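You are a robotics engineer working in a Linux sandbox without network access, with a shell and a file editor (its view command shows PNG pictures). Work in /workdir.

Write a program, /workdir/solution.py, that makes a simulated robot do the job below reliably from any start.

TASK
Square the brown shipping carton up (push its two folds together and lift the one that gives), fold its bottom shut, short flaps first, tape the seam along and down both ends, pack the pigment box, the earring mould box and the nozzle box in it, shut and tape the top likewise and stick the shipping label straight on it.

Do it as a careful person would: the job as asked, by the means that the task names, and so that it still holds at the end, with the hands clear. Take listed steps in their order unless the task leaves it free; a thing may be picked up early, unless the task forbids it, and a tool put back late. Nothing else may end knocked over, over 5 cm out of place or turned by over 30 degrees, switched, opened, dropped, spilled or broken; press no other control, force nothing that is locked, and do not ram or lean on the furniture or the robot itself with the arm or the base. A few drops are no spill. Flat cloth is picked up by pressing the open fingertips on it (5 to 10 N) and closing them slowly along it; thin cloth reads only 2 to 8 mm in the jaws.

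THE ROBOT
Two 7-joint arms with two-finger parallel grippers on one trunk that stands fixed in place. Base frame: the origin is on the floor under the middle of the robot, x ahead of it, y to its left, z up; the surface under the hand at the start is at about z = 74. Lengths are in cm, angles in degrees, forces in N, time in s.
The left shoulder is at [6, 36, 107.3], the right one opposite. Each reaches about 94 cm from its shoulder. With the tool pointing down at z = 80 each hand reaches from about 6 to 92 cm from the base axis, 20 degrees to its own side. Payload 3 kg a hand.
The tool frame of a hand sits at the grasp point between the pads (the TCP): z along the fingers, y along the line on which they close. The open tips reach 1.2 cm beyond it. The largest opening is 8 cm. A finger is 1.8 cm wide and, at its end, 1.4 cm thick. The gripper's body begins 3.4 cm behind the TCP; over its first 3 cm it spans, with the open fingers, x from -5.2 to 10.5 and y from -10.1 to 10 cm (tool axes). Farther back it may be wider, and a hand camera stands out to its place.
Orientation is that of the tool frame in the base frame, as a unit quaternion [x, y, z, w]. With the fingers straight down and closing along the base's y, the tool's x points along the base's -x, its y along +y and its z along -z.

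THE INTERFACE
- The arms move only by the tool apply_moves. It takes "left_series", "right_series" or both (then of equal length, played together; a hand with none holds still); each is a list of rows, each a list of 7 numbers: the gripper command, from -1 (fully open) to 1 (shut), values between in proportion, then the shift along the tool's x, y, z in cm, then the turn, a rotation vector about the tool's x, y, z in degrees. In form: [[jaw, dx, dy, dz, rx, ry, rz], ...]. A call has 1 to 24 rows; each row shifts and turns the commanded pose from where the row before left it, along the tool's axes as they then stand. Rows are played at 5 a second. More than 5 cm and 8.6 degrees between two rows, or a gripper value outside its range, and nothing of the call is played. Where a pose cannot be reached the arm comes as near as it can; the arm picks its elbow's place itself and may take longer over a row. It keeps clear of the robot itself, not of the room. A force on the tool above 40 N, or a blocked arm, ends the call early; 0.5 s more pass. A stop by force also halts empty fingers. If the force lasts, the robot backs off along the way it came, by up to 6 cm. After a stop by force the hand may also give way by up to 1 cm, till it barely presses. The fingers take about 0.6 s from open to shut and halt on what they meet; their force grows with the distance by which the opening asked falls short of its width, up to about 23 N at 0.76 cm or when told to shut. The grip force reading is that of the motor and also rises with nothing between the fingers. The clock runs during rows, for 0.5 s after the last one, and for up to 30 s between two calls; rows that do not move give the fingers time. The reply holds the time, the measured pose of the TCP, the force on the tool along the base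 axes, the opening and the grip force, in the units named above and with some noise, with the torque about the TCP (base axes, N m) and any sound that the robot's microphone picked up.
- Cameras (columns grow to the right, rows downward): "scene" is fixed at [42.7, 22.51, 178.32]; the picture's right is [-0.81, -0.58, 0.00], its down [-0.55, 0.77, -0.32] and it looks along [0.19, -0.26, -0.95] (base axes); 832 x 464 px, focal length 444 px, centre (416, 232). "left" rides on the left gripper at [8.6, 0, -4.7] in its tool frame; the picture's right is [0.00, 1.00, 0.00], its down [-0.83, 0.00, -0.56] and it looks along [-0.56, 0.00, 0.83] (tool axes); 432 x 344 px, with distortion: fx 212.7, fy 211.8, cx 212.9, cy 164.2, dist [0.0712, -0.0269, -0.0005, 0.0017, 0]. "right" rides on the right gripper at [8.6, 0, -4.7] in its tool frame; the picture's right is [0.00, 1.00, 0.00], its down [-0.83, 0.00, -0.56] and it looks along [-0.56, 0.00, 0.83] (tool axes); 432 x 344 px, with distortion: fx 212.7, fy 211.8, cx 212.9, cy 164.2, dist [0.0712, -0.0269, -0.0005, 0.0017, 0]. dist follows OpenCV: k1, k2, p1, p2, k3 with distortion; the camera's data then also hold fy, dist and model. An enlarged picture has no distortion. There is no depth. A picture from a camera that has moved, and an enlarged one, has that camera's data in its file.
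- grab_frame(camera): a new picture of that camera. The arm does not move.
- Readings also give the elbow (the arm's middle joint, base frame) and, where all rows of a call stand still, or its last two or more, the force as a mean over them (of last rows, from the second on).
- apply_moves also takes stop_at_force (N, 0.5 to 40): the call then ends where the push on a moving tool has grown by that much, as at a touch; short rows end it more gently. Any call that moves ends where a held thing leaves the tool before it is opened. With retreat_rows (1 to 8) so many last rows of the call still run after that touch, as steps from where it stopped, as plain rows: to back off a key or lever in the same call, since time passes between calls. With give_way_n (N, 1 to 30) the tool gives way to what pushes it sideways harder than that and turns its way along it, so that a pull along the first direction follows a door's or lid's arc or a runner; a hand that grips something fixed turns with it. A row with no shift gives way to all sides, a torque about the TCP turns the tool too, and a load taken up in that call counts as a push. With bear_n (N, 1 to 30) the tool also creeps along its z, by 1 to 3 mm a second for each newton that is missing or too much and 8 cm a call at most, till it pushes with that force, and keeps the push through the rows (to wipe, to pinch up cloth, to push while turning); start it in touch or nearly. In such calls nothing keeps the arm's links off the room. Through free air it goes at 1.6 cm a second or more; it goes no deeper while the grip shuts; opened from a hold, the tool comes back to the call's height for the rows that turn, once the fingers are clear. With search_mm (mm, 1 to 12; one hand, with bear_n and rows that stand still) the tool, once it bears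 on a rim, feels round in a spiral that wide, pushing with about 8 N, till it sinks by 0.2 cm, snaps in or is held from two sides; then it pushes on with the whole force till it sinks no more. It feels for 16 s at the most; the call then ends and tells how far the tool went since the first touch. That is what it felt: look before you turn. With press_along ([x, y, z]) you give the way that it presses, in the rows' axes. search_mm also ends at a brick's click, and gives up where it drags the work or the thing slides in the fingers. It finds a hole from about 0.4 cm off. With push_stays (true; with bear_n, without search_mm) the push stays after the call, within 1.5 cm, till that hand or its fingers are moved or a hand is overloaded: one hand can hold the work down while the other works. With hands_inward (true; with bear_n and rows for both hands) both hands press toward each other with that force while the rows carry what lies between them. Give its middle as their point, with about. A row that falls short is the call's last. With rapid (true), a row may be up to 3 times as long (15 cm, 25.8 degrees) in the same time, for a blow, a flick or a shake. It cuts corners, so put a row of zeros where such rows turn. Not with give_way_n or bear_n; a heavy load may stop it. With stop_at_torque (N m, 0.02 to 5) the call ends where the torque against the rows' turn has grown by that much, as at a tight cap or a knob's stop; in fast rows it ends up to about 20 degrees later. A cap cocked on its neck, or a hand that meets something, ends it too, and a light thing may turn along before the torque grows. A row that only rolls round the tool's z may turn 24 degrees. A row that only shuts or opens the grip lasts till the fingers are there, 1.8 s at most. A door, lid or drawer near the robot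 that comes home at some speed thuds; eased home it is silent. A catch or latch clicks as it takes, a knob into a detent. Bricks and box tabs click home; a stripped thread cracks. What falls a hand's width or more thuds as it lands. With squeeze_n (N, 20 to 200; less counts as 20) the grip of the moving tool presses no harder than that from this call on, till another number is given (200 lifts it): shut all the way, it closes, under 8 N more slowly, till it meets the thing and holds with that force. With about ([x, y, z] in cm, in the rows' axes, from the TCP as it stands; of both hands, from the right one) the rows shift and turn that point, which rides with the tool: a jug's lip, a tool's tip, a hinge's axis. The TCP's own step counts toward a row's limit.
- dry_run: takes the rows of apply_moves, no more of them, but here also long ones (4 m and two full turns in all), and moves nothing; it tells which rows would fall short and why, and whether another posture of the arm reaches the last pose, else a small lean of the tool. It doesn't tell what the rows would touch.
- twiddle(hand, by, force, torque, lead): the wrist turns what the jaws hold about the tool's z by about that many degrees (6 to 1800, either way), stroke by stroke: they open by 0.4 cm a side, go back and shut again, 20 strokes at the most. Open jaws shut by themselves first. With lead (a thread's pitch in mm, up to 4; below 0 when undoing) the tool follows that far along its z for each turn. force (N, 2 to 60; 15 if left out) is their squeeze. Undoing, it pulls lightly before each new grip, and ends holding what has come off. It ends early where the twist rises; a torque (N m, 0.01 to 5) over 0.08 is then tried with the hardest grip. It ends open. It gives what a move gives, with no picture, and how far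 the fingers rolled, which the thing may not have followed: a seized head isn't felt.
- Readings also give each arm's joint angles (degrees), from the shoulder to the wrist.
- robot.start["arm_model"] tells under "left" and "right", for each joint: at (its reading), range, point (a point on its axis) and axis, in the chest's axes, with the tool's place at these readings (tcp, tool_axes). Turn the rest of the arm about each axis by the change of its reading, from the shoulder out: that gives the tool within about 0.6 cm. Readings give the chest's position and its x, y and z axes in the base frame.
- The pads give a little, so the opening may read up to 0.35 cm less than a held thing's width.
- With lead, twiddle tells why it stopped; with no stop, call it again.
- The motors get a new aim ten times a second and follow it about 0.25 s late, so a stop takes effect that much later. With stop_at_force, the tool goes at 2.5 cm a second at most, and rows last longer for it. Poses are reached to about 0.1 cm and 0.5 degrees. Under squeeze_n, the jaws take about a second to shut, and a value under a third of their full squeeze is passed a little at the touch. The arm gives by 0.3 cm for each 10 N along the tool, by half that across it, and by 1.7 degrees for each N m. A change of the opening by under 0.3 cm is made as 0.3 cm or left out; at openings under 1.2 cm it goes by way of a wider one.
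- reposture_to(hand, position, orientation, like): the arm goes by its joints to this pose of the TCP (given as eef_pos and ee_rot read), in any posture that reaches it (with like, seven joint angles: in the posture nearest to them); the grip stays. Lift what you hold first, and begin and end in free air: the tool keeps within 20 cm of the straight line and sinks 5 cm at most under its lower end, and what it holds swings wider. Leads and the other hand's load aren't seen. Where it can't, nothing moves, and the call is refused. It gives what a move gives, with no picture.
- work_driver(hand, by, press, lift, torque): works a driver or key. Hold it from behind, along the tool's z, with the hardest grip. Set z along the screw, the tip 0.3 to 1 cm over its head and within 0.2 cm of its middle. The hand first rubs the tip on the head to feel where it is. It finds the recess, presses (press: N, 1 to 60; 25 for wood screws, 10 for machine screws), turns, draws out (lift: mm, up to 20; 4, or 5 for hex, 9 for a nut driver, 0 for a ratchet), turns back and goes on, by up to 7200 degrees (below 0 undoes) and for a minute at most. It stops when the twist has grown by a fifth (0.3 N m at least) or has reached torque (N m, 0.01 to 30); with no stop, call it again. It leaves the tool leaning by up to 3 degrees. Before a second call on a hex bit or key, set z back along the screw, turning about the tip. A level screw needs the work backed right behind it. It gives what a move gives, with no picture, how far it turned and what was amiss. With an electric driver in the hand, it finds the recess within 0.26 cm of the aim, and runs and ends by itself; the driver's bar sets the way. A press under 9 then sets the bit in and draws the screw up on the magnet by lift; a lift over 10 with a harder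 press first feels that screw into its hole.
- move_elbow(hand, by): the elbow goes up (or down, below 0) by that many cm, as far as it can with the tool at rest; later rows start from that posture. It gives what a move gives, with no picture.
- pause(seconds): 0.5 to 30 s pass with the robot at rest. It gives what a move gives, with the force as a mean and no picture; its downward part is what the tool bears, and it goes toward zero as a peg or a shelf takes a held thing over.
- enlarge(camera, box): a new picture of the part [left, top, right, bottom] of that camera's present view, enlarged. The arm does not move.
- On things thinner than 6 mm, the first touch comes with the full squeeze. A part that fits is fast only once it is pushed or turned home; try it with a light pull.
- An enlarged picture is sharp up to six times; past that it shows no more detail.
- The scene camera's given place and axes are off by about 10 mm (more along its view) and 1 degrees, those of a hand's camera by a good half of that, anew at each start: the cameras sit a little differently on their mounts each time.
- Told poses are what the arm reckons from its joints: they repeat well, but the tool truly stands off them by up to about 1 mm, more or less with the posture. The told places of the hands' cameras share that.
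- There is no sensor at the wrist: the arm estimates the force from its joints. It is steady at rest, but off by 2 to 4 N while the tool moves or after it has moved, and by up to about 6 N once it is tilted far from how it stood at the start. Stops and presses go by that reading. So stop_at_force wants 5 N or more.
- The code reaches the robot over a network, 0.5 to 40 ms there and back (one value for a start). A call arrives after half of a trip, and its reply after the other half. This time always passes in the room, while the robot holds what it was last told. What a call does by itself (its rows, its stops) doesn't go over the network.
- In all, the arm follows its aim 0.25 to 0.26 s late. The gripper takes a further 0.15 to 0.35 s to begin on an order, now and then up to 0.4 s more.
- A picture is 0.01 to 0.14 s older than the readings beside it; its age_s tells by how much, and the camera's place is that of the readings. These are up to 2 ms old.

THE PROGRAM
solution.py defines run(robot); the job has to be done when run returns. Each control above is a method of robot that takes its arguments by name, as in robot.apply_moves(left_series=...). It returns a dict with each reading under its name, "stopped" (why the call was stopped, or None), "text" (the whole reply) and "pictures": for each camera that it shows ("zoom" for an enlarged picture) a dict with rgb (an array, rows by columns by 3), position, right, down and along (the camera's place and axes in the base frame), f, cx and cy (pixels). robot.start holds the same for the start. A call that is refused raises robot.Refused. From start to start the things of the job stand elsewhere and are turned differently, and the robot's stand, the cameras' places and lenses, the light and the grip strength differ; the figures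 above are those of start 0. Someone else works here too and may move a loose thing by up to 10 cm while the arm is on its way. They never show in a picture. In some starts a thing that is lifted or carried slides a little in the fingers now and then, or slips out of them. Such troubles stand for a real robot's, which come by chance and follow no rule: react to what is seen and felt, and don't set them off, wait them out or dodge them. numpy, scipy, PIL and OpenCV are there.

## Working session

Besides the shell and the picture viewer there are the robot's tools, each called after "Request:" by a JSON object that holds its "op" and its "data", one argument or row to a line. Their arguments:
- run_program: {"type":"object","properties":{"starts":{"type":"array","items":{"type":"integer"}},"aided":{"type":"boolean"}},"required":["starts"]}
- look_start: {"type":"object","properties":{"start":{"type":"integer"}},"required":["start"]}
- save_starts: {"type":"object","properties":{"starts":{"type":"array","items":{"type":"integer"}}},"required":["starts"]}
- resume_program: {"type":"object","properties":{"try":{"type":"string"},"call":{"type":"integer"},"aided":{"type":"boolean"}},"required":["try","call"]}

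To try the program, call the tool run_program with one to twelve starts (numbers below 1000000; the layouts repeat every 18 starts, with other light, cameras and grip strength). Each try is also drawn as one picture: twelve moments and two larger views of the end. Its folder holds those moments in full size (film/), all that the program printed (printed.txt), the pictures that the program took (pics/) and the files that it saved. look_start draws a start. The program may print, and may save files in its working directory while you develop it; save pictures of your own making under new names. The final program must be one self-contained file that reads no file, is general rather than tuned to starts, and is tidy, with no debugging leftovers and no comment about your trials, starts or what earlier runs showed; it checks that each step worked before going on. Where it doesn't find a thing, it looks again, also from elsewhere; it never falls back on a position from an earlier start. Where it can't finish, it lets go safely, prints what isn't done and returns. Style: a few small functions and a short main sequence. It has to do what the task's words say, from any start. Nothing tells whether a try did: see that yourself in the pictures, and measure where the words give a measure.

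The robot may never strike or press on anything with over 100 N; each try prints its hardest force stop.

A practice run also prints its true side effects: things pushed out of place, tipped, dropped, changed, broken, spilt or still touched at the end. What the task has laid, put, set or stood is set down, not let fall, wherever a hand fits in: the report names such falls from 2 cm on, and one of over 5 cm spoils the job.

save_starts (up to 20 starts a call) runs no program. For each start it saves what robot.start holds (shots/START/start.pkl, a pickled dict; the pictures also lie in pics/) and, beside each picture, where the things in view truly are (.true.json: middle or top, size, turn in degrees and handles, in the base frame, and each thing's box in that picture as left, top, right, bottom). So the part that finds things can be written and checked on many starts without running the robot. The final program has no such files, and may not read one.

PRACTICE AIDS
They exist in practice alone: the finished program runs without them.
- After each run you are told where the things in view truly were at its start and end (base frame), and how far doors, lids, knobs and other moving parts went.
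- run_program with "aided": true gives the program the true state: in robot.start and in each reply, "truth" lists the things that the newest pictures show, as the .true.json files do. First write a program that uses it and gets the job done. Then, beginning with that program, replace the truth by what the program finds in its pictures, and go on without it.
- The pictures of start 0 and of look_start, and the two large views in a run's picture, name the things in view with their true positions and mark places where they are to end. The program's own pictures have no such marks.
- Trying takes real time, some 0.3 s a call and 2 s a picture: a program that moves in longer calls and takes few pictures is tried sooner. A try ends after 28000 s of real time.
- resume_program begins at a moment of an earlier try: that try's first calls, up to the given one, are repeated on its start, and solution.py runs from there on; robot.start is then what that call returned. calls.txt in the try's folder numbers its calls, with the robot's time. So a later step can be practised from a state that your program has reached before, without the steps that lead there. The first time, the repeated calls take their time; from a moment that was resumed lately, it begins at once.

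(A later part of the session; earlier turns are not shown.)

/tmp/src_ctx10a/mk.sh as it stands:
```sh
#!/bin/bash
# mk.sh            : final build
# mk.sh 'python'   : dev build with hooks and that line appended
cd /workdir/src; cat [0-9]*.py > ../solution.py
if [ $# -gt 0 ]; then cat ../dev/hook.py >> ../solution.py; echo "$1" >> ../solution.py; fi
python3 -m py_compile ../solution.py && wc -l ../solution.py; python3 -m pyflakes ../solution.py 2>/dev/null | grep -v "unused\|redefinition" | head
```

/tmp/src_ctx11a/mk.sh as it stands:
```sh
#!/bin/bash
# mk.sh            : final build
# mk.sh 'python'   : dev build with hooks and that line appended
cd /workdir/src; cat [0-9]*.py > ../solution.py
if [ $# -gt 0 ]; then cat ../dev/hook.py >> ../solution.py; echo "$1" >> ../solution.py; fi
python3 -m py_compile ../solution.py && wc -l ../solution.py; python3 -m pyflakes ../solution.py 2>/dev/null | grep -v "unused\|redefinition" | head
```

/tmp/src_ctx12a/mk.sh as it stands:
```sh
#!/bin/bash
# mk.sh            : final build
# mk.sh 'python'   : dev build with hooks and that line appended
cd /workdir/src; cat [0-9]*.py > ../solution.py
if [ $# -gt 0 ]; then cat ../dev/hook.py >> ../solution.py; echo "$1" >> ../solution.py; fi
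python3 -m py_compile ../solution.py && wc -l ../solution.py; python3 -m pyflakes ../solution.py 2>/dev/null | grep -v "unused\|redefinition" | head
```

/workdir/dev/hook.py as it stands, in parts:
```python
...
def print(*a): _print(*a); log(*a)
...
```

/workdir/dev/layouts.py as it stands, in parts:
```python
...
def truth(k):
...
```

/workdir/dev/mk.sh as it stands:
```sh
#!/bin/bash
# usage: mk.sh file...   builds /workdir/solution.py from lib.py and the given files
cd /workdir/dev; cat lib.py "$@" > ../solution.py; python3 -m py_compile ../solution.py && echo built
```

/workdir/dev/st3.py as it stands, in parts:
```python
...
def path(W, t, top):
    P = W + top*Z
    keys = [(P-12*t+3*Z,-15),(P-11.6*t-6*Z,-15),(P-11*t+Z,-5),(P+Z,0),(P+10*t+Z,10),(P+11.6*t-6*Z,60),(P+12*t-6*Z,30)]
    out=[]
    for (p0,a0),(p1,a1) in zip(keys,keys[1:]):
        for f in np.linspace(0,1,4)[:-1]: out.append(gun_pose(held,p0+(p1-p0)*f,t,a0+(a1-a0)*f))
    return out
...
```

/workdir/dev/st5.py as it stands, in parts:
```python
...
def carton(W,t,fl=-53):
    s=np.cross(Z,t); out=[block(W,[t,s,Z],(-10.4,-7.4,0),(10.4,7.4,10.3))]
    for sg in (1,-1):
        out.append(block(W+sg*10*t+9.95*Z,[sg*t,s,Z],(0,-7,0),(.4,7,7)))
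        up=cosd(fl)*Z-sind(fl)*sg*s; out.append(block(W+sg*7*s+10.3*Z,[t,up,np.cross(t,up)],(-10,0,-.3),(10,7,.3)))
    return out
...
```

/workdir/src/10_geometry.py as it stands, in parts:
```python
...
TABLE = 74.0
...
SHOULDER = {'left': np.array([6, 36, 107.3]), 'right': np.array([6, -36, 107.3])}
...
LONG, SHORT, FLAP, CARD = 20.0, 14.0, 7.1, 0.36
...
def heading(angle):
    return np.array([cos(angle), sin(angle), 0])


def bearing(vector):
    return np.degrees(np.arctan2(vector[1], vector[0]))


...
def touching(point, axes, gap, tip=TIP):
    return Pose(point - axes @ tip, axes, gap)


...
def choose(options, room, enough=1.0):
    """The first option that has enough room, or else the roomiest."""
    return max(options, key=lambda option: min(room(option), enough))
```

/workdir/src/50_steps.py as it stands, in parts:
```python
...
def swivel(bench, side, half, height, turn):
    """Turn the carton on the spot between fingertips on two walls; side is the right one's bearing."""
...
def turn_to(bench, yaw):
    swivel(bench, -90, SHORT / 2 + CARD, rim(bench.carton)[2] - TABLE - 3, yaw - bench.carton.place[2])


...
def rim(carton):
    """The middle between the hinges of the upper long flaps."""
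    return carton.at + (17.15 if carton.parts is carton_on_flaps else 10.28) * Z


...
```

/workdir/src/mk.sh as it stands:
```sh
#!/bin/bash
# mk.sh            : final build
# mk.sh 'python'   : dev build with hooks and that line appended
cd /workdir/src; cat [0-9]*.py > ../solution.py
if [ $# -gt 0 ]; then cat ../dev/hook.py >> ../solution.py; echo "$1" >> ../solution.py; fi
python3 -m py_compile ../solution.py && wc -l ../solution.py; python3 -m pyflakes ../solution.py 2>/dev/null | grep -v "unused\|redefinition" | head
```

```bash
cd /workdir/dev; cat layouts.py | head -30; python3 - <<'E'
from layouts import truth
for k in range(18):
    T=truth(k); print(k, ' '.join(f"{n.split()[-2][:4] if len(n.split())>1 else n[:4]}({t['centre'][0]:.0f},{t['centre'][1]:.0f},{t['yaw']:.0f})" for n,t in T.items() if 'centre' in t and 'yaw' in t and 'flap' not in n and 'wall' not in n))
E
ls ../shots/1 ../shots/1/pics
```

```text
import json,numpy as np
def truth(k):
    T={}
    for cam in ('scene','left','right'):
        d=json.load(open(f'/workdir/shots/{k}/pics/000_{cam}.true.json'))
        for t in (d if isinstance(d,list) else d.get('things',d)): T[t['name'].replace('brown shipping ','')]=t
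    if 'carton' not in T:
        i=T['carton inside']; y=np.radians(i['yaw']); T['carton']=dict(centre=[i['top'][0]-4.4*np.sin(y),i['top'][1]+4.4*np.cos(y),74.2],yaw=i['yaw'])
    return T
0 cart(59,-2,-77) pigm(82,-18,136) moul(80,-34,-104) nozz(77,1,-175) ship(67,41,-118) tape(64,21,4) labe(70,39,-118)
1 pigm(61,-16,-90) moul(62,-28,-140) nozz(57,-7,-175) ship(39,33,-78) tape(44,12,-4) leaf(79,-16,-91) labe(43,34,-78) cart(36,-17,-73)
2 cart(53,-8,-101) pigm(74,-24,79) moul(62,-43,155) nozz(73,-9,115) ship(57,35,-102) tape(61,18,-5) labe(61,35,-102)
3 cart(64,-24,-89) pigm(70,-4,-62) moul(83,-19,-104) nozz(81,-4,135) ship(67,28,-86) tape(69,11,-7) labe(71,28,-86)
4 cart(58,-15,-77) pigm(83,-12,79) moul(85,-32,-9) nozz(79,-2,-169) ship(67,38,-64) tape(68,18,-4) labe(70,40,-64)
5 cart(61,-16,-76) pigm(81,-18,82) moul(82,-32,-84) nozz(86,-9,-23) ship(68,28,-77) tape(74,11,-7) labe(72,29,-77)
6 cart(67,-24,-100) pigm(93,-17,113) moul(83,-48,158) nozz(89,-31,94) ship(73,26,-77) tape(80,5,4) labe(77,27,-77)
7 cart(58,-7,-101) pigm(76,-23,-108) moul(78,4,92) nozz(71,7,94) ship(53,37,-53) tape(60,19,1) labe(56,40,-53)
8 cart(56,-13,-75) pigm(78,-14,167) moul(79,-26,27) nozz(77,-5,70) ship(55,28,-58) tape(62,11,4) labe(58,30,-58)
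9 cart(58,-15,-102) pigm(77,-18,151) moul(81,-6,-179) nozz(68,1,156) ship(50,32,-83) tape(63,15,0) labe(53,32,-83)
10 cart(52,-30,-55) pigm(59,-9,148) moul(75,-19,60) nozz(72,-4,155) ship(58,28,-94) tape(57,11,-2) labe(62,27,-94)
11 cart(57,-11,-97) pigm(77,-22,-69) moul(76,-34,-130) nozz(79,-3,-31) ship(67,37,-117) tape(62,16,8) labe(70,35,-117)
12 cart(52,-11,-86) pigm(78,-12,134) moul(72,-26,59) nozz(76,0,14) ship(59,32,-102) tape(60,15,-8) labe(63,32,-102)
13 cart(55,-21,-66) pigm(79,-19,-82) moul(79,-44,-103) nozz(68,-1,-71) ship(60,28,-71) tape(64,13,-2) labe(64,29,-71)
14 cart(63,-21,-108) pigm(83,-34,45) moul(78,-49,125) nozz(86,-12,-35) ship(71,24,-67) tape(69,7,11)
15 cart(54,-3,-112) pigm(74,-8,24) moul(70,-24,-65) nozz(75,4,-57) ship(51,39,-87) tape(65,18,-4) labe(55,39,-87)
16 cart(60,-20,-96) pigm(82,-12,-19) moul(80,-43,-178) nozz(78,-31,72) ship(70,27,-52) tape(66,7,3) labe(72,29,-52)
17 cart(44,3,-83) pigm(69,-4,-138) moul(68,-20,143) nozz(64,10,170) ship(49,42,-94) labe(52,42,-94) tape(59,26,-5) leaf(88,-3,-85)
../shots/1:
pics
start.pkl

../shots/1/pics:
000_left.json
000_left.png
000_left.true.json
000_right.json
000_right.png
000_right.true.json
000_scene.json
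000_scene.png
000_scene.true.json
```

```bash
cd /workdir; python3 - <<'E'
import sys; sys.path.insert(0,'dev'); from ed import sub
sub('50', '''def swivel(bench, side, half, height, turn):
    """Turn the carton on the spot between fingertips on two walls; side is the right one's bearing."""''', '''def swivel(bench, side, half, height, turn, leftward=0):
    """Turn and slide the carton between fingertips on two walls; side is the right one's bearing."""''')
sub('50', '''        across = heading(carton.place[2] + side + part * turn)
        return [touching(carton.at + (half''', '''        middle, across = carton.at + part * leftward * Y, heading(carton.place[2] + side + part * turn)
        return [touching(middle + (half''')
sub('50', "    if abs(turn) > 5:\n", "    if abs(turn) + leftward > 5:\n")
sub('50', "        carton.place[2] += turn\n", "        carton.place[1:3] += leftward, turn\n")
sub('50', '''def turn_to(bench, yaw):
    swivel(bench, -90, SHORT / 2 + CARD, rim(bench.carton)[2] - TABLE - 3, yaw - bench.carton.place[2])''', '''def turn_to(bench, yaw, leftward=0):
    swivel(bench, -90, SHORT / 2 + CARD, rim(bench.carton)[2] - TABLE - 3, yaw - bench.carton.place[2], leftward)''')
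sub('70', '''    turn_to(bench, min(carton.place[2], 18))
''', '''    leftward = choose(range(0, 17, 2), lambda by: np.linalg.norm((carton.at + by * Y - SHOULDER['right'])[:2]), 46)
    turn_to(bench, min(carton.place[2], 18 + leftward / 2), leftward)
''')
E
cd dev; OMP_NUM_THREADS=1 python3 ghost.py 1 17 10
```

```text
== 1 calls 431 rows 2909 0:[36,-17,-73] 1:[39,-29,-73] 2:[36,-22,90] 3:[43,-22,18] 8:[42,-22,45] 10:[42,-22,5] 12:[39,-9,5] 15:[45,-24,18] 19:[44,-24,40] 21:[44,-10,25]
   0 lookout:635: SHORT r -2.2 [  8 -61  10 173   9  67 -22]; limit r4 1.0
   8 lay_tape:1060: shoulder 16.6
   8 lay_tape:1061: shoulder 16.2
   8 lay_tape:1065: shoulder 16.2
   8 lay_tape:1068: shoulder 16.7
   8 lay_tape:1072: shoulder 16.7
   8 lay_tape:1074: shoulder 17.4
   8 lay_gun_down:996: shoulder 17.8
   8 lay_gun_down:998: shoulder 17.1
   19 lay_tape:1060: shoulder 16.6
   19 lay_tape:1061: shoulder 15.9
   19 lay_tape:1065: shoulder 15.9
   19 lay_tape:1068: shoulder 16.7
   19 lay_tape:1072: shoulder 16.7
   19 lay_tape:1074: shoulder 17.6
   19 lay_gun_down:998: shoulder 17.3
   22 stick_label:1255: HANDS 1.6
   22 stick_label:1256: HANDS 1.1
   22 stick_label:1259: HANDS 1.7
== 17 calls 404 rows 2789 0:[44,3,-83] 1:[45,-9,-83] 2:[49,-12,90] 3:[50,-12,18] 8:[49,-13,39] 10:[49,-13,17] 15:[52,-16,18] 19:[51,-17,34] 21:[51,-17,18]
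   8 lay_tape:1061: shoulder 17.1
   8 lay_tape:1065: shoulder 17.3
   19 lay_tape:1061: shoulder 17.1
   19 lay_tape:1065: shoulder 17.4
== 10 calls 414 rows 2970 0:[52,-30,-55] 1:[56,-35,-55] 2:[60,-38,90] 3:[53,-26,18] 8:[52,-26,25] 10:[52,-26,12] 12:[53,-31,12] 13:[53,-46,0] 15:[59,-18,18] 19:[58,-18,18]
   0 lookout:635: HANDS 1.4
   0 survey:680: HANDS 1.4
   1 square_up:723: links 3.0 l7-hub
   1 square_up:724: links 3.0 l7-hub
   1 square_up:726: links 3.0 l7-hub
   2 flip:792: limit l7 2.2
   8 lay_tape:1061: shoulder 16.3
   8 lay_tape:1065: shoulder 16.6
```

```bash
cd /workdir; src/mk.sh "TRIES=4"
```

```text
1420 ../solution.py
```

Request:
{"op": "run_program", "data": {
  "starts": [1,17,10,5],
  "aided": true
}}

```text
start 1: the program ran to its end; ended at 764 s after 479 calls; force stops 0; side effects: pigment box was let fall 2 cm into its place; earring mould box was let fall 3 cm into its place; picture: runs/091_start1/film.png
truly, at the start (base frame, cm): pigment box middle [60.6, -15.7, 75.7], turned -90.0 degrees; brown shipping carton inside top [31.6, -18.5, 81.3], turned -73.0 degrees; earring mould box middle [62.2, -27.9, 75.5], turned -140.0 degrees; nozzle box middle [56.8, -7.1, 75.4], turned -175.0 degrees; shipping label middle [39.1, 32.7, 81.5], turned -78.0 degrees; brown shipping carton back wall middle [40.1, -30.5, 75.1], turned to 178.0 degrees (shut 90.0, open 0.0); brown shipping carton back top flap middle [48.3, -27.9, 75.1], turned to 0.0 degrees (shut 90.0, open 0.0); red tape gun middle [44.1, 11.6, 76.9], turned -4.0 degrees; brown shipping carton back bottom flap middle [31.8, -33.1, 75.1], turned to 0.0 degrees (shut 90.0, open 0.0); brown shipping carton front top flap middle [44.1, -14.6, 74.2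], turned to 0.0 degrees (shut 90.0, open 0.0); brown shipping carton left top flap middle [42.8, -11.8, 74.8], turned to 0.0 degrees (shut 90.0, open 0.0); brown shipping carton left wall middle [35.0, -14.3, 74.8], turned to 2.0 degrees (shut 90.0, open 0.0); brown shipping carton front bottom flap middle [27.6, -19.8, 74.2], turned to 0.0 degrees (shut 90.0, open 0.0); brown shipping carton left bottom flap middle [27.1, -16.8, 74.8], turned to 0.0 degrees (shut 90.0, open 0.0); leaflet middle [79.0, -15.9, 87.3], turned -91.0 degrees; label feeder middle [42.6, 33.5, 77.7], turned -78.0 degrees
truly, at the end (base frame, cm): brown shipping carton middle [34.8, -15.1, 79.2], turned 24.0 degrees; pigment box middle [34.8, -23.9, 76.5], turned 24.0 degrees; brown shipping carton inside top [37.8, -21.6, 74.8], turned 24.0 degrees; earring mould box middle [43.0, -19.6, 76.2], turned -154.0 degrees; nozzle box middle [32.3, -24.8, 79.6], turned -148.0 degrees; shipping label middle [39.1, 32.7, 81.5], turned -78.0 degrees; brown shipping carton back top flap middle [41.8, -30.8, 86.4], turned to -53.3 degrees (shut 90.0, open 0.0); brown shipping carton left top flap middle [28.3, -25.9, 87.5], turned to -3.6 degrees (shut 90.0, open 0.0); label feeder middle [42.6, 33.5, 77.7], turned -78.0 degrees; brown shipping carton back wall middle [40.7, -28.2, 79.2], turned to 90.0 degrees (shut 90.0, open 0.0); brown shipping carton left wall middle [28.5, -25.8, 79.2], turned to 90.0 degrees (shut 90.0, open 0.0); brown shipping carton right top flap middle [47.0, -17.5, 87.5], turned to 0.1 degrees (shut 90.0, open 0.0); brown shipping carton left bottom flap middle [31.7, -24.4, 74.6], turned to 89.8 degrees (shut 90.0, open 0.0)
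truly, parts that move: brown shipping carton back wall turns from 90 (shut) to 0 (open) degrees: 178 at the start, 45 to 178 on the way, 90 at the end; brown shipping carton back top flap turns from 90 (shut) to 0 (open) degrees: 0 at the start, -96.4 to 4.3 on the way, -53.3 at the end; brown shipping carton back bottom flap turns from 90 (shut) to 0 (open) degrees: 0 at the start, -96.2 to 90.8 on the way, 90.1 at the end; brown shipping carton front top flap turns from 90 (shut) to 0 (open) degrees: 0 at the start, -94.5 to 4.2 on the way, -52.3 at the end; brown shipping carton left top flap turns from 90 (shut) to 0 (open) degrees: 0 at the start, -16.2 to 0.1 on the way, -3.6 at the end; brown shipping carton left wall turns from 90 (shut) to 0 (open) degrees: 2 at the start, 2 to 135 on the way, 90 at the end; brown shipping carton front bottom flap turns from 90 (shut) to 0 (open) degrees: 0 at the start, -95.6 to 90.3 on the way, 90.2 at the end; brown shipping carton left bottom flap turns from 90 (shut) to 0 (open) degrees: 0 at the start, 0 to 111 on the way, 89.8 at the end
Trying to bring the carton back: a hand could not get where it had to
Trying to bring the carton back: a hand could not get where it had to
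Trying to bring the carton back: a hand could not get where it had to
Trying to bring the carton back: a hand could not get where it had to
FAILED bring the carton back

start 17: the program ran to its end; ended at 1149 s after 687 calls; force stops 3, the hardest at 41 N; side effects: pigment box was let fall 2 cm into its place; picture: runs/091_start17/film.png
truly, at the start (base frame, cm): brown shipping carton middle [44.0, 2.7, 74.2], turned -83.0 degrees; pigment box middle [69.3, -3.6, 75.7], turned -138.0 degrees; brown shipping carton inside top [39.6, 2.1, 81.3], turned -83.0 degrees; earring mould box middle [67.7, -19.6, 75.5], turned 143.0 degrees; nozzle box middle [64.1, 10.1, 75.4], turned 170.0 degrees; shipping label middle [48.6, 42.5, 81.5], turned -94.0 degrees; brown shipping carton back top flap middle [54.3, -10.2, 75.1], turned to 0.0 degrees (shut 90.0, open 0.0); label feeder middle [52.1, 42.3, 77.7], turned -94.0 degrees; red tape gun middle [59.4, 26.0, 76.9], turned -5.0 degrees; brown shipping carton back wall middle [45.7, -11.2, 75.1], turned to 178.0 degrees (shut 90.0, open 0.0); leaflet middle [88.5, -3.3, 87.3], turned -85.0 degrees; brown shipping carton front top flap middle [52.6, 3.7, 74.2], turned to 0.0 degrees (shut 90.0, open 0.0); brown shipping carton back bottom flap middle [37.1, -12.3, 75.1], turned to 0.0 degrees (shut 90.0, open 0.0); brown shipping carton left top flap middle [51.8, 6.7, 74.8], turned to 0.0 degrees (shut 90.0, open 0.0); brown shipping carton left wall middle [43.6, 5.7, 74.8], turned to 2.0 degrees (shut 90.0, open 0.0); brown shipping carton left bottom flap middle [35.5, 4.7, 74.8], turned to 0.0 degrees (shut 90.0, open 0.0)
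truly, at the end (base frame, cm): brown shipping carton middle [48.0, -10.5, 79.2], turned 33.0 degrees; shipping label middle [48.6, 42.5, 81.5], turned -94.0 degrees; label feeder middle [52.1, 42.3, 77.7], turned -94.0 degrees; brown shipping carton left top flap middle [46.4, -20.1, 84.1], turned to 86.7 degrees (shut 90.0, open 0.0); brown shipping carton left wall middle [43.4, -22.1, 79.2], turned to 89.8 degrees (shut 90.0, open 0.0)
truly, parts that move: brown shipping carton back top flap turns from 90 (shut) to 0 (open) degrees: 0 at the start, -95.3 to 90.9 on the way, 50 at the end; brown shipping carton back wall turns from 90 (shut) to 0 (open) degrees: 178 at the start, 45 to 178 on the way, 90.2 at the end; brown shipping carton front top flap turns from 90 (shut) to 0 (open) degrees: 0 at the start, -94.5 to 90.3 on the way, 49.4 at the end; brown shipping carton back bottom flap turns from 90 (shut) to 0 (open) degrees: 0 at the start, -95.2 to 90.8 on the way, 90 at the end; brown shipping carton left top flap turns from 90 (shut) to 0 (open) degrees: 0 at the start, -0.2 to 109.1 on the way, 86.7 at the end; brown shipping carton left wall turns from 90 (shut) to 0 (open) degrees: 2 at the start, 2 to 135 on the way, 89.8 at the end; brown shipping carton left bottom flap turns from 90 (shut) to 0 (open) degrees: 0 at the start, 0 to 109.5 on the way, 89.7 at the end; brown shipping carton front bottom flap turns from 90 (shut) to 0 (open) degrees: 0 at the start, -95.6 to 90.3 on the way, 90 at the end
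Trying to tape the bottom: a move was stopped: stopped in row 4 (right hand): the force on the tool passed its limit at 41 N (the readings are from after the stop); the commanded pose is now the measured one
Trying to tape the bottom: a move was stopped: stopped in row 5 (right hand): the force on the tool passed its limit at 41 N (the readings are from after the stop); the commanded pose is now the measured one
Trying to tape the bottom: a move was stopped: stopped in row 5 (right hand): the force on the tool passed its limit at 41 N (the readings are from after the stop); the commanded pose is now the measured one
Trying to tape the top: a move was stopped: stopped in row 5 (right hand): the held thing left the tool; the commanded pose is now the measured one
Trying to tape the top: a hand could not get where it had to
Trying to tape the top: a hand could not get where it had to
Trying to tape the top: a hand could not get where it had to
FAILED tape the top

start 10: the program ran to its end; ended at 1141 s after 692 calls; force stops 1, the hardest at 40 N; side effects: po label is still touched; pigment box was let fall 2 cm into its place; earring mould box was let fall 2 cm into its place; picture: runs/091_start10/film.png
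truly, at the start (base frame, cm): brown shipping carton middle [52.1, -30.2, 74.2], turned -55.0 degrees; pigment box middle [58.7, -9.2, 75.7], turned 148.0 degrees; brown shipping carton inside top [48.5, -32.8, 81.3], turned -55.0 degrees; earring mould box middle [75.1, -18.8, 75.5], turned 60.0 degrees; nozzle box middle [71.9, -3.8, 75.4], turned 155.0 degrees; shipping label middle [58.4, 27.6, 81.5], turned -94.0 degrees; red tape gun middle [56.9, 11.0, 76.9], turned -2.0 degrees; brown shipping carton left bottom flap middle [43.6, -32.5, 74.8], turned to 0.0 degrees (shut 90.0, open 0.0); brown shipping carton front bottom flap middle [45.0, -35.2, 74.2], turned to 0.0 degrees (shut 90.0, open 0.0); brown shipping carton back bottom flap middle [53.2, -46.6, 75.1], turned to 0.0 degrees (shut 90.0, open 0.0); label feeder middle [62.0, 27.4, 77.7], turned -94.0 degrees; brown shipping carton left wall middle [50.3, -27.7, 74.8], turned to 2.0 degrees (shut 90.0, open 0.0); brown shipping carton back wall middle [60.2, -41.6, 75.1], turned to 178.0 degrees (shut 90.0, open 0.0); brown shipping carton left top flap middle [57.1, -23.0, 74.8], turned to 0.0 degrees (shut 90.0, open 0.0); brown shipping carton front top flap middle [59.1, -25.2, 74.2], turned to 0.0 degrees (shut 90.0, open 0.0); brown shipping carton back top flap middle [67.2, -36.6, 75.1], turned to 0.0 degrees (shut 90.0, open 0.0)
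truly, at the end (base frame, cm): brown shipping carton middle [57.0, -11.5, 79.2], turned 18.0 degrees; shipping label middle [34.0, 52.0, 105.7], turned 180.0 degrees
truly, parts that move: brown shipping carton left bottom flap turns from 90 (shut) to 0 (open) degrees: 0 at the start, 0 to 111.3 on the way, 89.7 at the end; brown shipping carton front bottom flap turns from 90 (shut) to 0 (open) degrees: 0 at the start, -95.2 to 90.3 on the way, 90 at the end; brown shipping carton back bottom flap turns from 90 (shut) to 0 (open) degrees: 0 at the start, -96.6 to 90.7 on the way, 90 at the end; brown shipping carton left wall turns from 90 (shut) to 0 (open) degrees: 2 at the start, 2 to 135 on the way, 89.7 at the end; brown shipping carton back wall turns from 90 (shut) to 0 (open) degrees: 178 at the start, 45 to 178 on the way, 90.3 at the end; brown shipping carton left top flap turns from 90 (shut) to 0 (open) degrees: 0 at the start, -0.3 to 108.8 on the way, 89.9 at the end; brown shipping carton front top flap turns from 90 (shut) to 0 (open) degrees: 0 at the start, -94.6 to 90.3 on the way, 90.3 at the end; brown shipping carton back top flap turns from 90 (shut) to 0 (open) degrees: 0 at the start, -95.4 to 90.9 on the way, 90.3 at the end
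Trying to fold the long bottom flaps: a move was stopped: stopped in row 13 (right hand): the force on the tool passed its limit at 40 N (the readings are from after the stop); the commanded pose is now the measured one
Trying to stick the label on: it found no way there; nothing moved
Trying to stick the label on: it found no way there; nothing moved
Trying to stick the label on: it found no way there; nothing moved
Trying to stick the label on: it found no way there; nothing moved
FAILED stick the label on

start 5: the program ran to its end; ended at 1046 s after 625 calls; force stops 0; side effects: none; picture: runs/091_start5/film.png
truly, at the start (base frame, cm): brown shipping carton middle [61.3, -16.0, 74.2], turned -76.0 degrees; pigment box middle [81.1, -18.5, 75.7], turned 82.0 degrees; brown shipping carton inside top [57.0, -17.0, 81.3], turned -76.0 degrees; earring mould box middle [82.5, -31.8, 75.5], turned -84.0 degrees; nozzle box middle [86.0, -8.7, 75.4], turned -23.0 degrees; shipping label middle [68.2, 28.4, 81.5], turned -77.0 degrees; red tape gun middle [73.7, 10.9, 76.9], turned -7.0 degrees; brown shipping carton back bottom flap middle [56.2, -31.6, 75.1], turned to 0.0 degrees (shut 90.0, open 0.0); label feeder middle [71.7, 29.2, 77.7], turned -77.0 degrees; brown shipping carton front bottom flap middle [52.9, -18.0, 74.2], turned to 0.0 degrees (shut 90.0, open 0.0); brown shipping carton back wall middle [64.6, -29.6, 75.1], turned to 178.0 degrees (shut 90.0, open 0.0); brown shipping carton left top flap middle [68.6, -11.1, 74.8], turned to 0.0 degrees (shut 90.0, open 0.0); brown shipping carton left bottom flap middle [52.6, -15.0, 74.8], turned to 0.0 degrees (shut 90.0, open 0.0); brown shipping carton left wall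 middle [60.6, -13.1, 74.8], turned to 2.0 degrees (shut 90.0, open 0.0); brown shipping carton front top flap middle [69.7, -14.0, 74.2], turned to 0.0 degrees (shut 90.0, open 0.0); brown shipping carton back top flap middle [73.0, -27.6, 75.1], turned to 0.0 degrees (shut 90.0, open 0.0)
truly, at the end (base frame, cm): brown shipping carton middle [57.3, -10.6, 79.2], turned 20.0 degrees; shipping label middle [56.5, -14.6, 84.5], turned -71.0 degrees
truly, parts that move: brown shipping carton back bottom flap turns from 90 (shut) to 0 (open) degrees: 0 at the start, -94.8 to 90.8 on the way, 90 at the end; brown shipping carton front bottom flap turns from 90 (shut) to 0 (open) degrees: 0 at the start, -94.8 to 90.3 on the way, 90 at the end; brown shipping carton back wall turns from 90 (shut) to 0 (open) degrees: 178 at the start, 45 to 178 on the way, 90.1 at the end; brown shipping carton left top flap turns from 90 (shut) to 0 (open) degrees: 0 at the start, -0.3 to 110 on the way, 89.9 at the end; brown shipping carton left bottom flap turns from 90 (shut) to 0 (open) degrees: 0 at the start, 0 to 109.2 on the way, 89.7 at the end; brown shipping carton left wall turns from 90 (shut) to 0 (open) degrees: 2 at the start, 2 to 135 on the way, 89.9 at the end; brown shipping carton front top flap turns from 90 (shut) to 0 (open) degrees: 0 at the start, -95.2 to 90.3 on the way, 90.3 at the end; brown shipping carton back top flap turns from 90 (shut) to 0 (open) degrees: 0 at the start, -93.9 to 90.9 on the way, 90.2 at the end
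Trying to pack the pigment box: the pigment box is not in the fingers
Trying to pack the pigment box: the pigment box has moved
FINISHED 621
```

```bash
cd /workdir; python3 dev/sum.py 091
```

```text
##### 091_start1
== 14 pack the nozzle box call 378 t 605
  L49 nozzle  q0.56 [57 -7  4] err [ 0.06 -0.05 -1.25]
== 15 bring the carton back call 406 t 648
   . 416 bring:856  right hand (row 16: the arm would meet the robot's body; short by 0.3 cm and 0.0 degrees)
   . 417 bring:856  right hand (row 1: the arm would meet the robot's body; short by 1.2 cm and 1.0 degrees)
Trying to bring the carton back: a hand could not get where it had to
   . 420 travel:270  right hand (row 2: joint 2, 7 at its end ; short by 2.2 cm and 5.0 degrees) heard: thud, thud
   . 435 bring:854  right hand (row 3: joint 2, 4 at its end ; short by 2.8 cm and 0.0 degrees)
Trying to bring the carton back: a hand could not get where it had to
   . 453 bring:854  right hand (row 3: joint 2, 4 at its end ; short by 2.8 cm and 0.0 degrees)
Trying to bring the carton back: a hand could not get where it had to
   . 471 bring:854  right hand (row 3: joint 2, 4 at its end ; short by 2.8 cm and 0.0 degrees)
Trying to bring the carton back: a hand could not get where it had to
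FAILED bring the carton back
carton 0:[37,-16,-72] 1:[39,-29,-73] 2:[39,-28,-86] 2:[36,-22,89] 3:[44,-22,18] 7:[44,-22,14] 8:[44,-22,43] 10:[44,-22,5] 12:[39,-9,3] 15:[38,-22,24]
##### 091_start10
== 7 fold the long bottom flaps call 156 t 248
   . 165 fold_long_flaps:947  stopped in row 13 (right hand): the force on the tool passed its limit at 40 N 
Trying to fold the long bottom flaps: a move was stopped: stopped in row 13 (right hand): the force on the tool passed its limit at 40 N 
== 22 stick the label on call 625 t 1061
Trying to stick the label on: it found no way there; nothing moved
Trying to stick the label on: it found no way there; nothing moved
Trying to stick the label on: it found no way there; nothing moved
Trying to stick the label on: it found no way there; nothing moved
FAILED stick the label on
carton 0:[50,-32,-54] 1:[56,-35,-55] 2:[55,-35,-81] 2:[60,-38,90] 3:[53,-26,18] 7:[53,-26,13] 8:[53,-26,26] 8:[54,-25,31] 10:[54,-25,13] 12:[53,-30,13] 13:[53,-46,0] 15:[59,-18,18] 19:[59,-18,23] 21:[59,-18,18]
##### 091_start17
== 0 find the things call 0 t 0
  L1 tape gu q0.98 [59 25 -6] err
== 8 tape the bottom call 159 t 258
   . 208 lay_tape:1060  stopped in row 4 (right hand): the force on the tool passed its limit at 41 N 
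Trying to tape the bottom: a move was stopped: stopped in row 4 (right hand): the force on the tool passed its limit at 41 N 
   . 250 lay_tape:1047 l[-4 -2 29]
   . 253 lay_tape:1051 l[-4 -2 30] r[ 5  5 -2] heard: rip
   . 254 lay_tape:1052 l[-4 -2 30] r[ 3  3 -6] heard: rip
   . 255 lay_tape:1054 l[-3 -2 30] r[2 2 6] heard: rip, rip
   . 260 lay_tape:1060  stopped in row 5 (right hand): the force on the tool passed its limit at 41 N 
Trying to tape the bottom: a move was stopped: stopped in row 5 (right hand): the force on the tool passed its limit at 41 N 
   . 312 lay_tape:1060  heard: rip stopped in row 5 (right hand): the force on the tool passed its limit at 41 N 
Trying to tape the bottom: a move was stopped: stopped in row 5 (right hand): the force on the tool passed its limit at 41 N 
== 19 tape the top call 601 t 1012
   . 626 rise:265  stopped in row 5 (right hand): the held thing left the tool
Trying to tape the top: a move was stopped: stopped in row 5 (right hand): the held thing left the tool
  L80 tape gu q0.54 [110  20  95] err [ 51.73   4.01 -15.35]
Trying to tape the top: a hand could not get where it had to
  L82 tape gu q0.51 [110  20  95] err [ 52.28   3.16 -14.09]
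Trying to tape the top: a hand could not get where it had to
  L84 tape gu q0.52 [110  20  95] err [ 52.88   2.44 -13.09]
Trying to tape the top: a hand could not get where it had to
FAILED tape the top
carton 0:[44,2,-84] 1:[46,-9,-82] 2:[49,-12,90] 3:[50,-12,19] 7:[50,-12,13] 8:[49,-13,39] 10:[50,-13,17] 19:[52,-17,16] 19:[52,-17,33]
##### 091_start5
== 0 find the things call 0 t 0
  L1 tape gu q0.97 [74 10 -7] err
== 12 pack the pigment box call 276 t 457
Trying to pack the pigment box: the pigment box is not in the fingers
  L40 pigment q0.12 [ 81 -18  82] err [ 9.64  1.38 -1.24]
Trying to pack the pigment box: the pigment box has moved
  L43 pigment q0.28 [ 71 -20  84] err [-0.1   0.11  0.76]
== 23 see it sit straight call 611 t 1030
FINISHED 621
carton 0:[62,-17,-77] 1:[64,-27,-76] 2:[60,-19,90] 3:[60,-17,18] 7:[60,-17,13] 8:[60,-17,20] 12:[60,-8,19] 12:[60,-6,29] 14:[60,-28,21] 15:[60,-17,18] 18:[60,-17,14] 19:[60,-17,20]
```

```bash
cd /workdir/runs/091_start17; awk '/^== 8/,/^== 9/' log.txt | cut -c1-170 | head -90; sed -n 1058,1062p ../../solution.py; ls | head -30 | tr '\n' ' '; ls film pics | tail -20 | tr '\n' ' '
```

```text
== 8 tape the bottom call 159 t 258
  L22 carton q0.80 [ 50 -12  13  90  51  78  50  75] err [ 0.03 -0.13  0.38] BBF=50 FBF=50 LBF=87 RBF=87
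   . 165 swivel:757 l[-5  3  1] r[ 4 -5  0]
  L23 carton q0.86 [ 49 -13  39  88  51  80  50  79] err [ 0.07 -0.01  1.09] BBF=50 FBF=50 LBF=87 RBF=87
  L24 tape gu q1.00 [59 26 -5] err [-0.12  0.22  0.4 ] 
  L25 tape gu q0.92 [59 26 -4] err [-0.09 -0.04  0.71] 
   . 184 rise:265 r[-1  0 -5]
   . 186 reposture:276 r[-1  3 -4]
  L26 grip q0.78 roller [-17.51  -3.28   5.56] true [-17.43  -3.25   5.57]
     roller 193 [14.03  0.02  7.98] F [ 0.2  1.3 -4. ] T0.07 g2.21
  L27 carton q0.84 [ 50 -13  38  91  51  80  47  80] err [0.16 0.05 0.14] BBF=50 FBF=50 LBF=87 RBF=87
     roller 196 [13.42  0.08 -3.76] F [-0.  -0.9 -1.9] T0.07 g2.21
     roller 197 [13.46  0.14 -3.74] F [ 0.3  0.4 -2.1] T0.27 g2.21
     roller 198 [13.41  0.1  -3.74] F [ 0.2  0.3 -2.4] T0.27 g2.21
  L28 carton q0.93 [ 49 -13  38  91  85  90  88  90] err [ 0.09 -0.09 -0.03] 
     roller 201 [11.49 -0.07 -3.78] F [ 5.5 -0.2 -2.5] T-0.77 g2.21 rip
     roller 202 [11.33 -0.07 -0.99] F [ 4.8  0.7 -6.3] T-0.71 g2.21 rip
     roller 203 [6.24 0.12 1.21] F [2.  1.1 8.1] T-0.09 g2.21 rip, rip
     roller 204 [6.21 0.14 1.21] F [1.8 1.1 8.6] T-0.06 g2.21
     roller 205 [6.13 0.08 1.21] F [0.2 0.2 8. ] T0.00 g2.21
     roller 206 [6.11 0.06 1.21] F [-0.  -0.4  8.6] T0.04 g2.21
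   . 207 lay_tape:1059  heard: rip, rip, rip
     roller 207 [-9.43  0.09  1.18] F [ 5.   1.4 13.5] T-0.08 g2.21 rip, rip, rip
   . 208 lay_tape:1060  stopped in row 4 (right hand): the force on the tool passed its limit at 41 N (the readings are from after the stop); the commanded pose is now th
     roller 208 [-9.32  0.03  1.19] F [-0.1  1.8  1.4] T0.17 g2.21
   . 211 travel:270 r[-1  0 -5]
   . 212 reposture:276 r[-1  0 -5]
   . 213 lay_gun_down:998  heard: snap
Trying to tape the bottom: a move was stopped: stopped in row 4 (right hand): the force on the tool passed its limit at 41 N (the readings are from after the stop); the c
  L29 carton q0.88 [ 49 -13  39  89  89  90  88  91] err [0.14 0.   1.19] 
  L30 tape gu q1.00 [59 26 -4] err [-0.11  0.15 -0.1 ] 
  L31 tape gu q0.98 [59 26 -4] err [-0.1  -0.13  0.16] 
   . 236 rise:265 r[ 0  0 -5]
  L32 grip q0.70 roller [-17.59  -3.28   5.6 ] true [-17.54  -3.26   5.53]
     roller 245 [14.02  0.01  7.88] F [ 0.4 -0.  -3.8] T0.04 g2.21
  L33 carton q0.80 [ 50 -13  38  91  68  90  83  91] err [ 0.24  0.01 -0.19] 
     roller 248 [13.53 -0.06 -3.79] F [ 0.3  1.4 -2.8] T-0.00 g2.21
     roller 249 [13.52 -0.07 -3.79] F [-0.1  0.2 -3. ] T0.06 g2.21
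   . 250 lay_tape:1047 l[-4 -2 29]
     roller 250 [13.49  0.02 -3.73] F [ 0.   0.4 -2.9] T0.06 g2.21
  L34 carton q0.92 [ 50 -13  38  91  86  90  89  90] err [ 0.04 -0.07  0.05] 
   . 253 lay_tape:1051 l[-4 -2 30] r[ 5  5 -2] heard: rip
     roller 253 [11.45  0.1  -3.66] F [ 6.9  0.6 -1.9] T-0.89 g2.21 rip
   . 254 lay_tape:1052 l[-4 -2 30] r[ 3  3 -6] heard: rip
     roller 254 [11.35  0.   -0.9 ] F [ 4.6  0.4 -5.7] T-0.69 g2.21 rip
   . 255 lay_tape:1054 l[-3 -2 30] r[2 2 6] heard: rip, rip
     roller 255 [6.19 0.29 1.21] F [2.7 0.5 6.1] T-0.23 g2.21 rip, rip
     roller 256 [6.11 0.31 1.22] F [2.1 1.3 6.4] T-0.19 g2.21
     roller 257 [6.03 0.26 1.22] F [0.5 1.3 7.6] T0.09 g2.21
     roller 258 [6.03 0.07 1.21] F [0.3 0.5 6.7] T0.05 g2.21
   . 259 lay_tape:1059  heard: rip, rip, rip
     roller 259 [-9.54  0.23  1.2 ] F [1.5 0.8 9.1] T-0.21 g2.21 rip, rip, rip
   . 260 lay_tape:1060  stopped in row 5 (right hand): the force on the tool passed its limit at 41 N (the readings are from after the stop); the commanded pose is now th
     roller 260 [-9.09  0.06  1.17] F [0.  0.5 0.5] T0.18 g2.21
   . 265 lay_gun_down:998  heard: snap
Trying to tape the bottom: a move was stopped: stopped in row 5 (right hand): the force on the tool passed its limit at 41 N (the readings are from after the stop); the c
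  L35 carton q0.90 [ 50 -13  39  89  90  90  88  91] err [0.06 0.06 0.97] 
  L36 tape gu q1.00 [59 26 -4] err [-0.1   0.18 -0.21] 
  L37 tape gu q0.96 [59 26 -4] err [-0.03 -0.09  0.06] 
   . 288 rise:265 r[ 0  0 -5]
   . 290 reposture:276 r[ 0  0 -5]
   . 291 reposture:276 r[ 0  0 -6]
   . 292 reposture:276 r[ 0  0 -5]
  L38 grip q0.74 roller [-17.67  -3.28   5.63] true [-17.6   -3.27   5.65]
     roller 297 [14.01 -0.02  7.79] F [-0.7  0.4 -4.2] T0.18 g2.21
  L39 carton q0.81 [ 50 -13  38  91  67  90  83  91] err [ 0.09  0.06 -0.04] 
     roller 300 [13.51  0.01 -3.8 ] F [ 1.1  2.2 -1.9] T0.26 g2.21
     roller 301 [13.53  0.02 -3.78] F [ 1.1  1.8 -3. ] T0.21 g2.21
     roller 302 [13.5   0.04 -3.77] F [ 1.3  1.8 -3.4] T0.22 g2.21
  L40 carton q0.90 [ 50 -13  38  91  87  90  88  90] err [ 0.1 -0.   0.2] 
     roller 305 [11.44  0.07 -3.69] F [ 6.6  1.  -2.2] T-0.71 g2.21 rip
     roller 306 [11.29  0.1  -0.89] F [ 3.9 -0.5 -4.9] T-0.71 g2.21 rip
     roller 307 [6.2  0.2  1.18] F [2.9 0.8 6.1] T-0.14 g2.21 rip, rip
     roller 308 [6.13 0.27 1.18] F [2.2 1.7 7. ] T-0.11 g2.21
     roller 309 [6.03 0.18 1.18] F [1.  1.8 8.2] T-0.17 g2.21
     roller 310 [6.02 0.11 1.17] F [ 0.9 -0.3  7.2] T-0.14 g2.21
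   . 311 lay_tape:1059  heard: rip, rip, rip
     roller 311 [-9.52  0.21  1.16] F [ 2.3  0.5 12.8] T-0.05 g2.21 rip, rip, rip
   . 312 lay_tape:1060  heard: rip stopped in row 5 (right hand): the force on the tool passed its limit at 41 N (the readings are from after the stop); the commanded pos
     roller 312 [-9.01  0.28  1.01] F [ 0.3  1.5 -0.8] T0.22 g2.21 rip
   . 317 lay_gun_down:998  heard: snap
Trying to tape the bottom: a move was stopped: stopped in row 5 (right hand): the force on the tool passed its limit at 41 N (the readings are from after the stop); the c
  L41 carton q0.91 [ 50 -13  39  89  89  90  88  91] err [0.06 0.03 1.04] 
  L42 tape gu q1.00 [59 26 -4] err [-0.08  0.16 -0.08] 
  L43 tape gu q0.93 [59 26 -4] err [-0.05 -0.1   0.21] 
   . 340 rise:265 r[ 1  0 -5]
  L44 grip q0.75 roller [-17.56  -3.28   5.58] true [-17.47  -3.34   5.76]
     roller 349 [14.   -0.03  7.94] F [ 1.3  0.1 -3.5] T0.08 g2.21
  L45 carton q0.83 [ 50 -13  38  91  68  89  83  91] err [0.09 0.04 0.01] 
     roller 352 [13.54 -0.02 -3.82] F [ 0.6 -0.6 -2.9] T0.07 g2.21
    arms.move(0.7, 2, left=on_edge(6.5, -0.8))
    roll(1, (-9.7, 0.8, 10))
    roll(1, (-9.7, 0.8, 54))
    height = roll(0.3, (-10.5, 0.9, 54), (-11.6, 0.7, 54), (-12.3, 0, 54), (-12.4, -1.5, 54))[2]
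    require(height < -1.2, 'the roller is caught on the rim')
L001.jpg L002.jpg L003.jpg L004.jpg L005.jpg L006.jpg L007.jpg L008.jpg L009.jpg L010.jpg L011.jpg L012.jpg L013.jpg L014.jpg L015.jpg L016.jpg L017.jpg L018.jpg L019.jpg L020.jpg L021.jpg L022.jpg L023.jpg L024.jpg L025.jpg L026.jpg L027.jpg L028.jpg L029.jpg L030.jpg 671_scene.json 671_scene.png 675_scene.json 675_scene.png 687_left.json 687_left.png 688_right.json 688_right.png 689_scene.json 689_scene.png 693_scene.json 693_scene.png 705_left.json 705_left.png 706_right.json 706_right.png 707_scene.json 707_scene.png 711_scene.json 711_scene.png 
```

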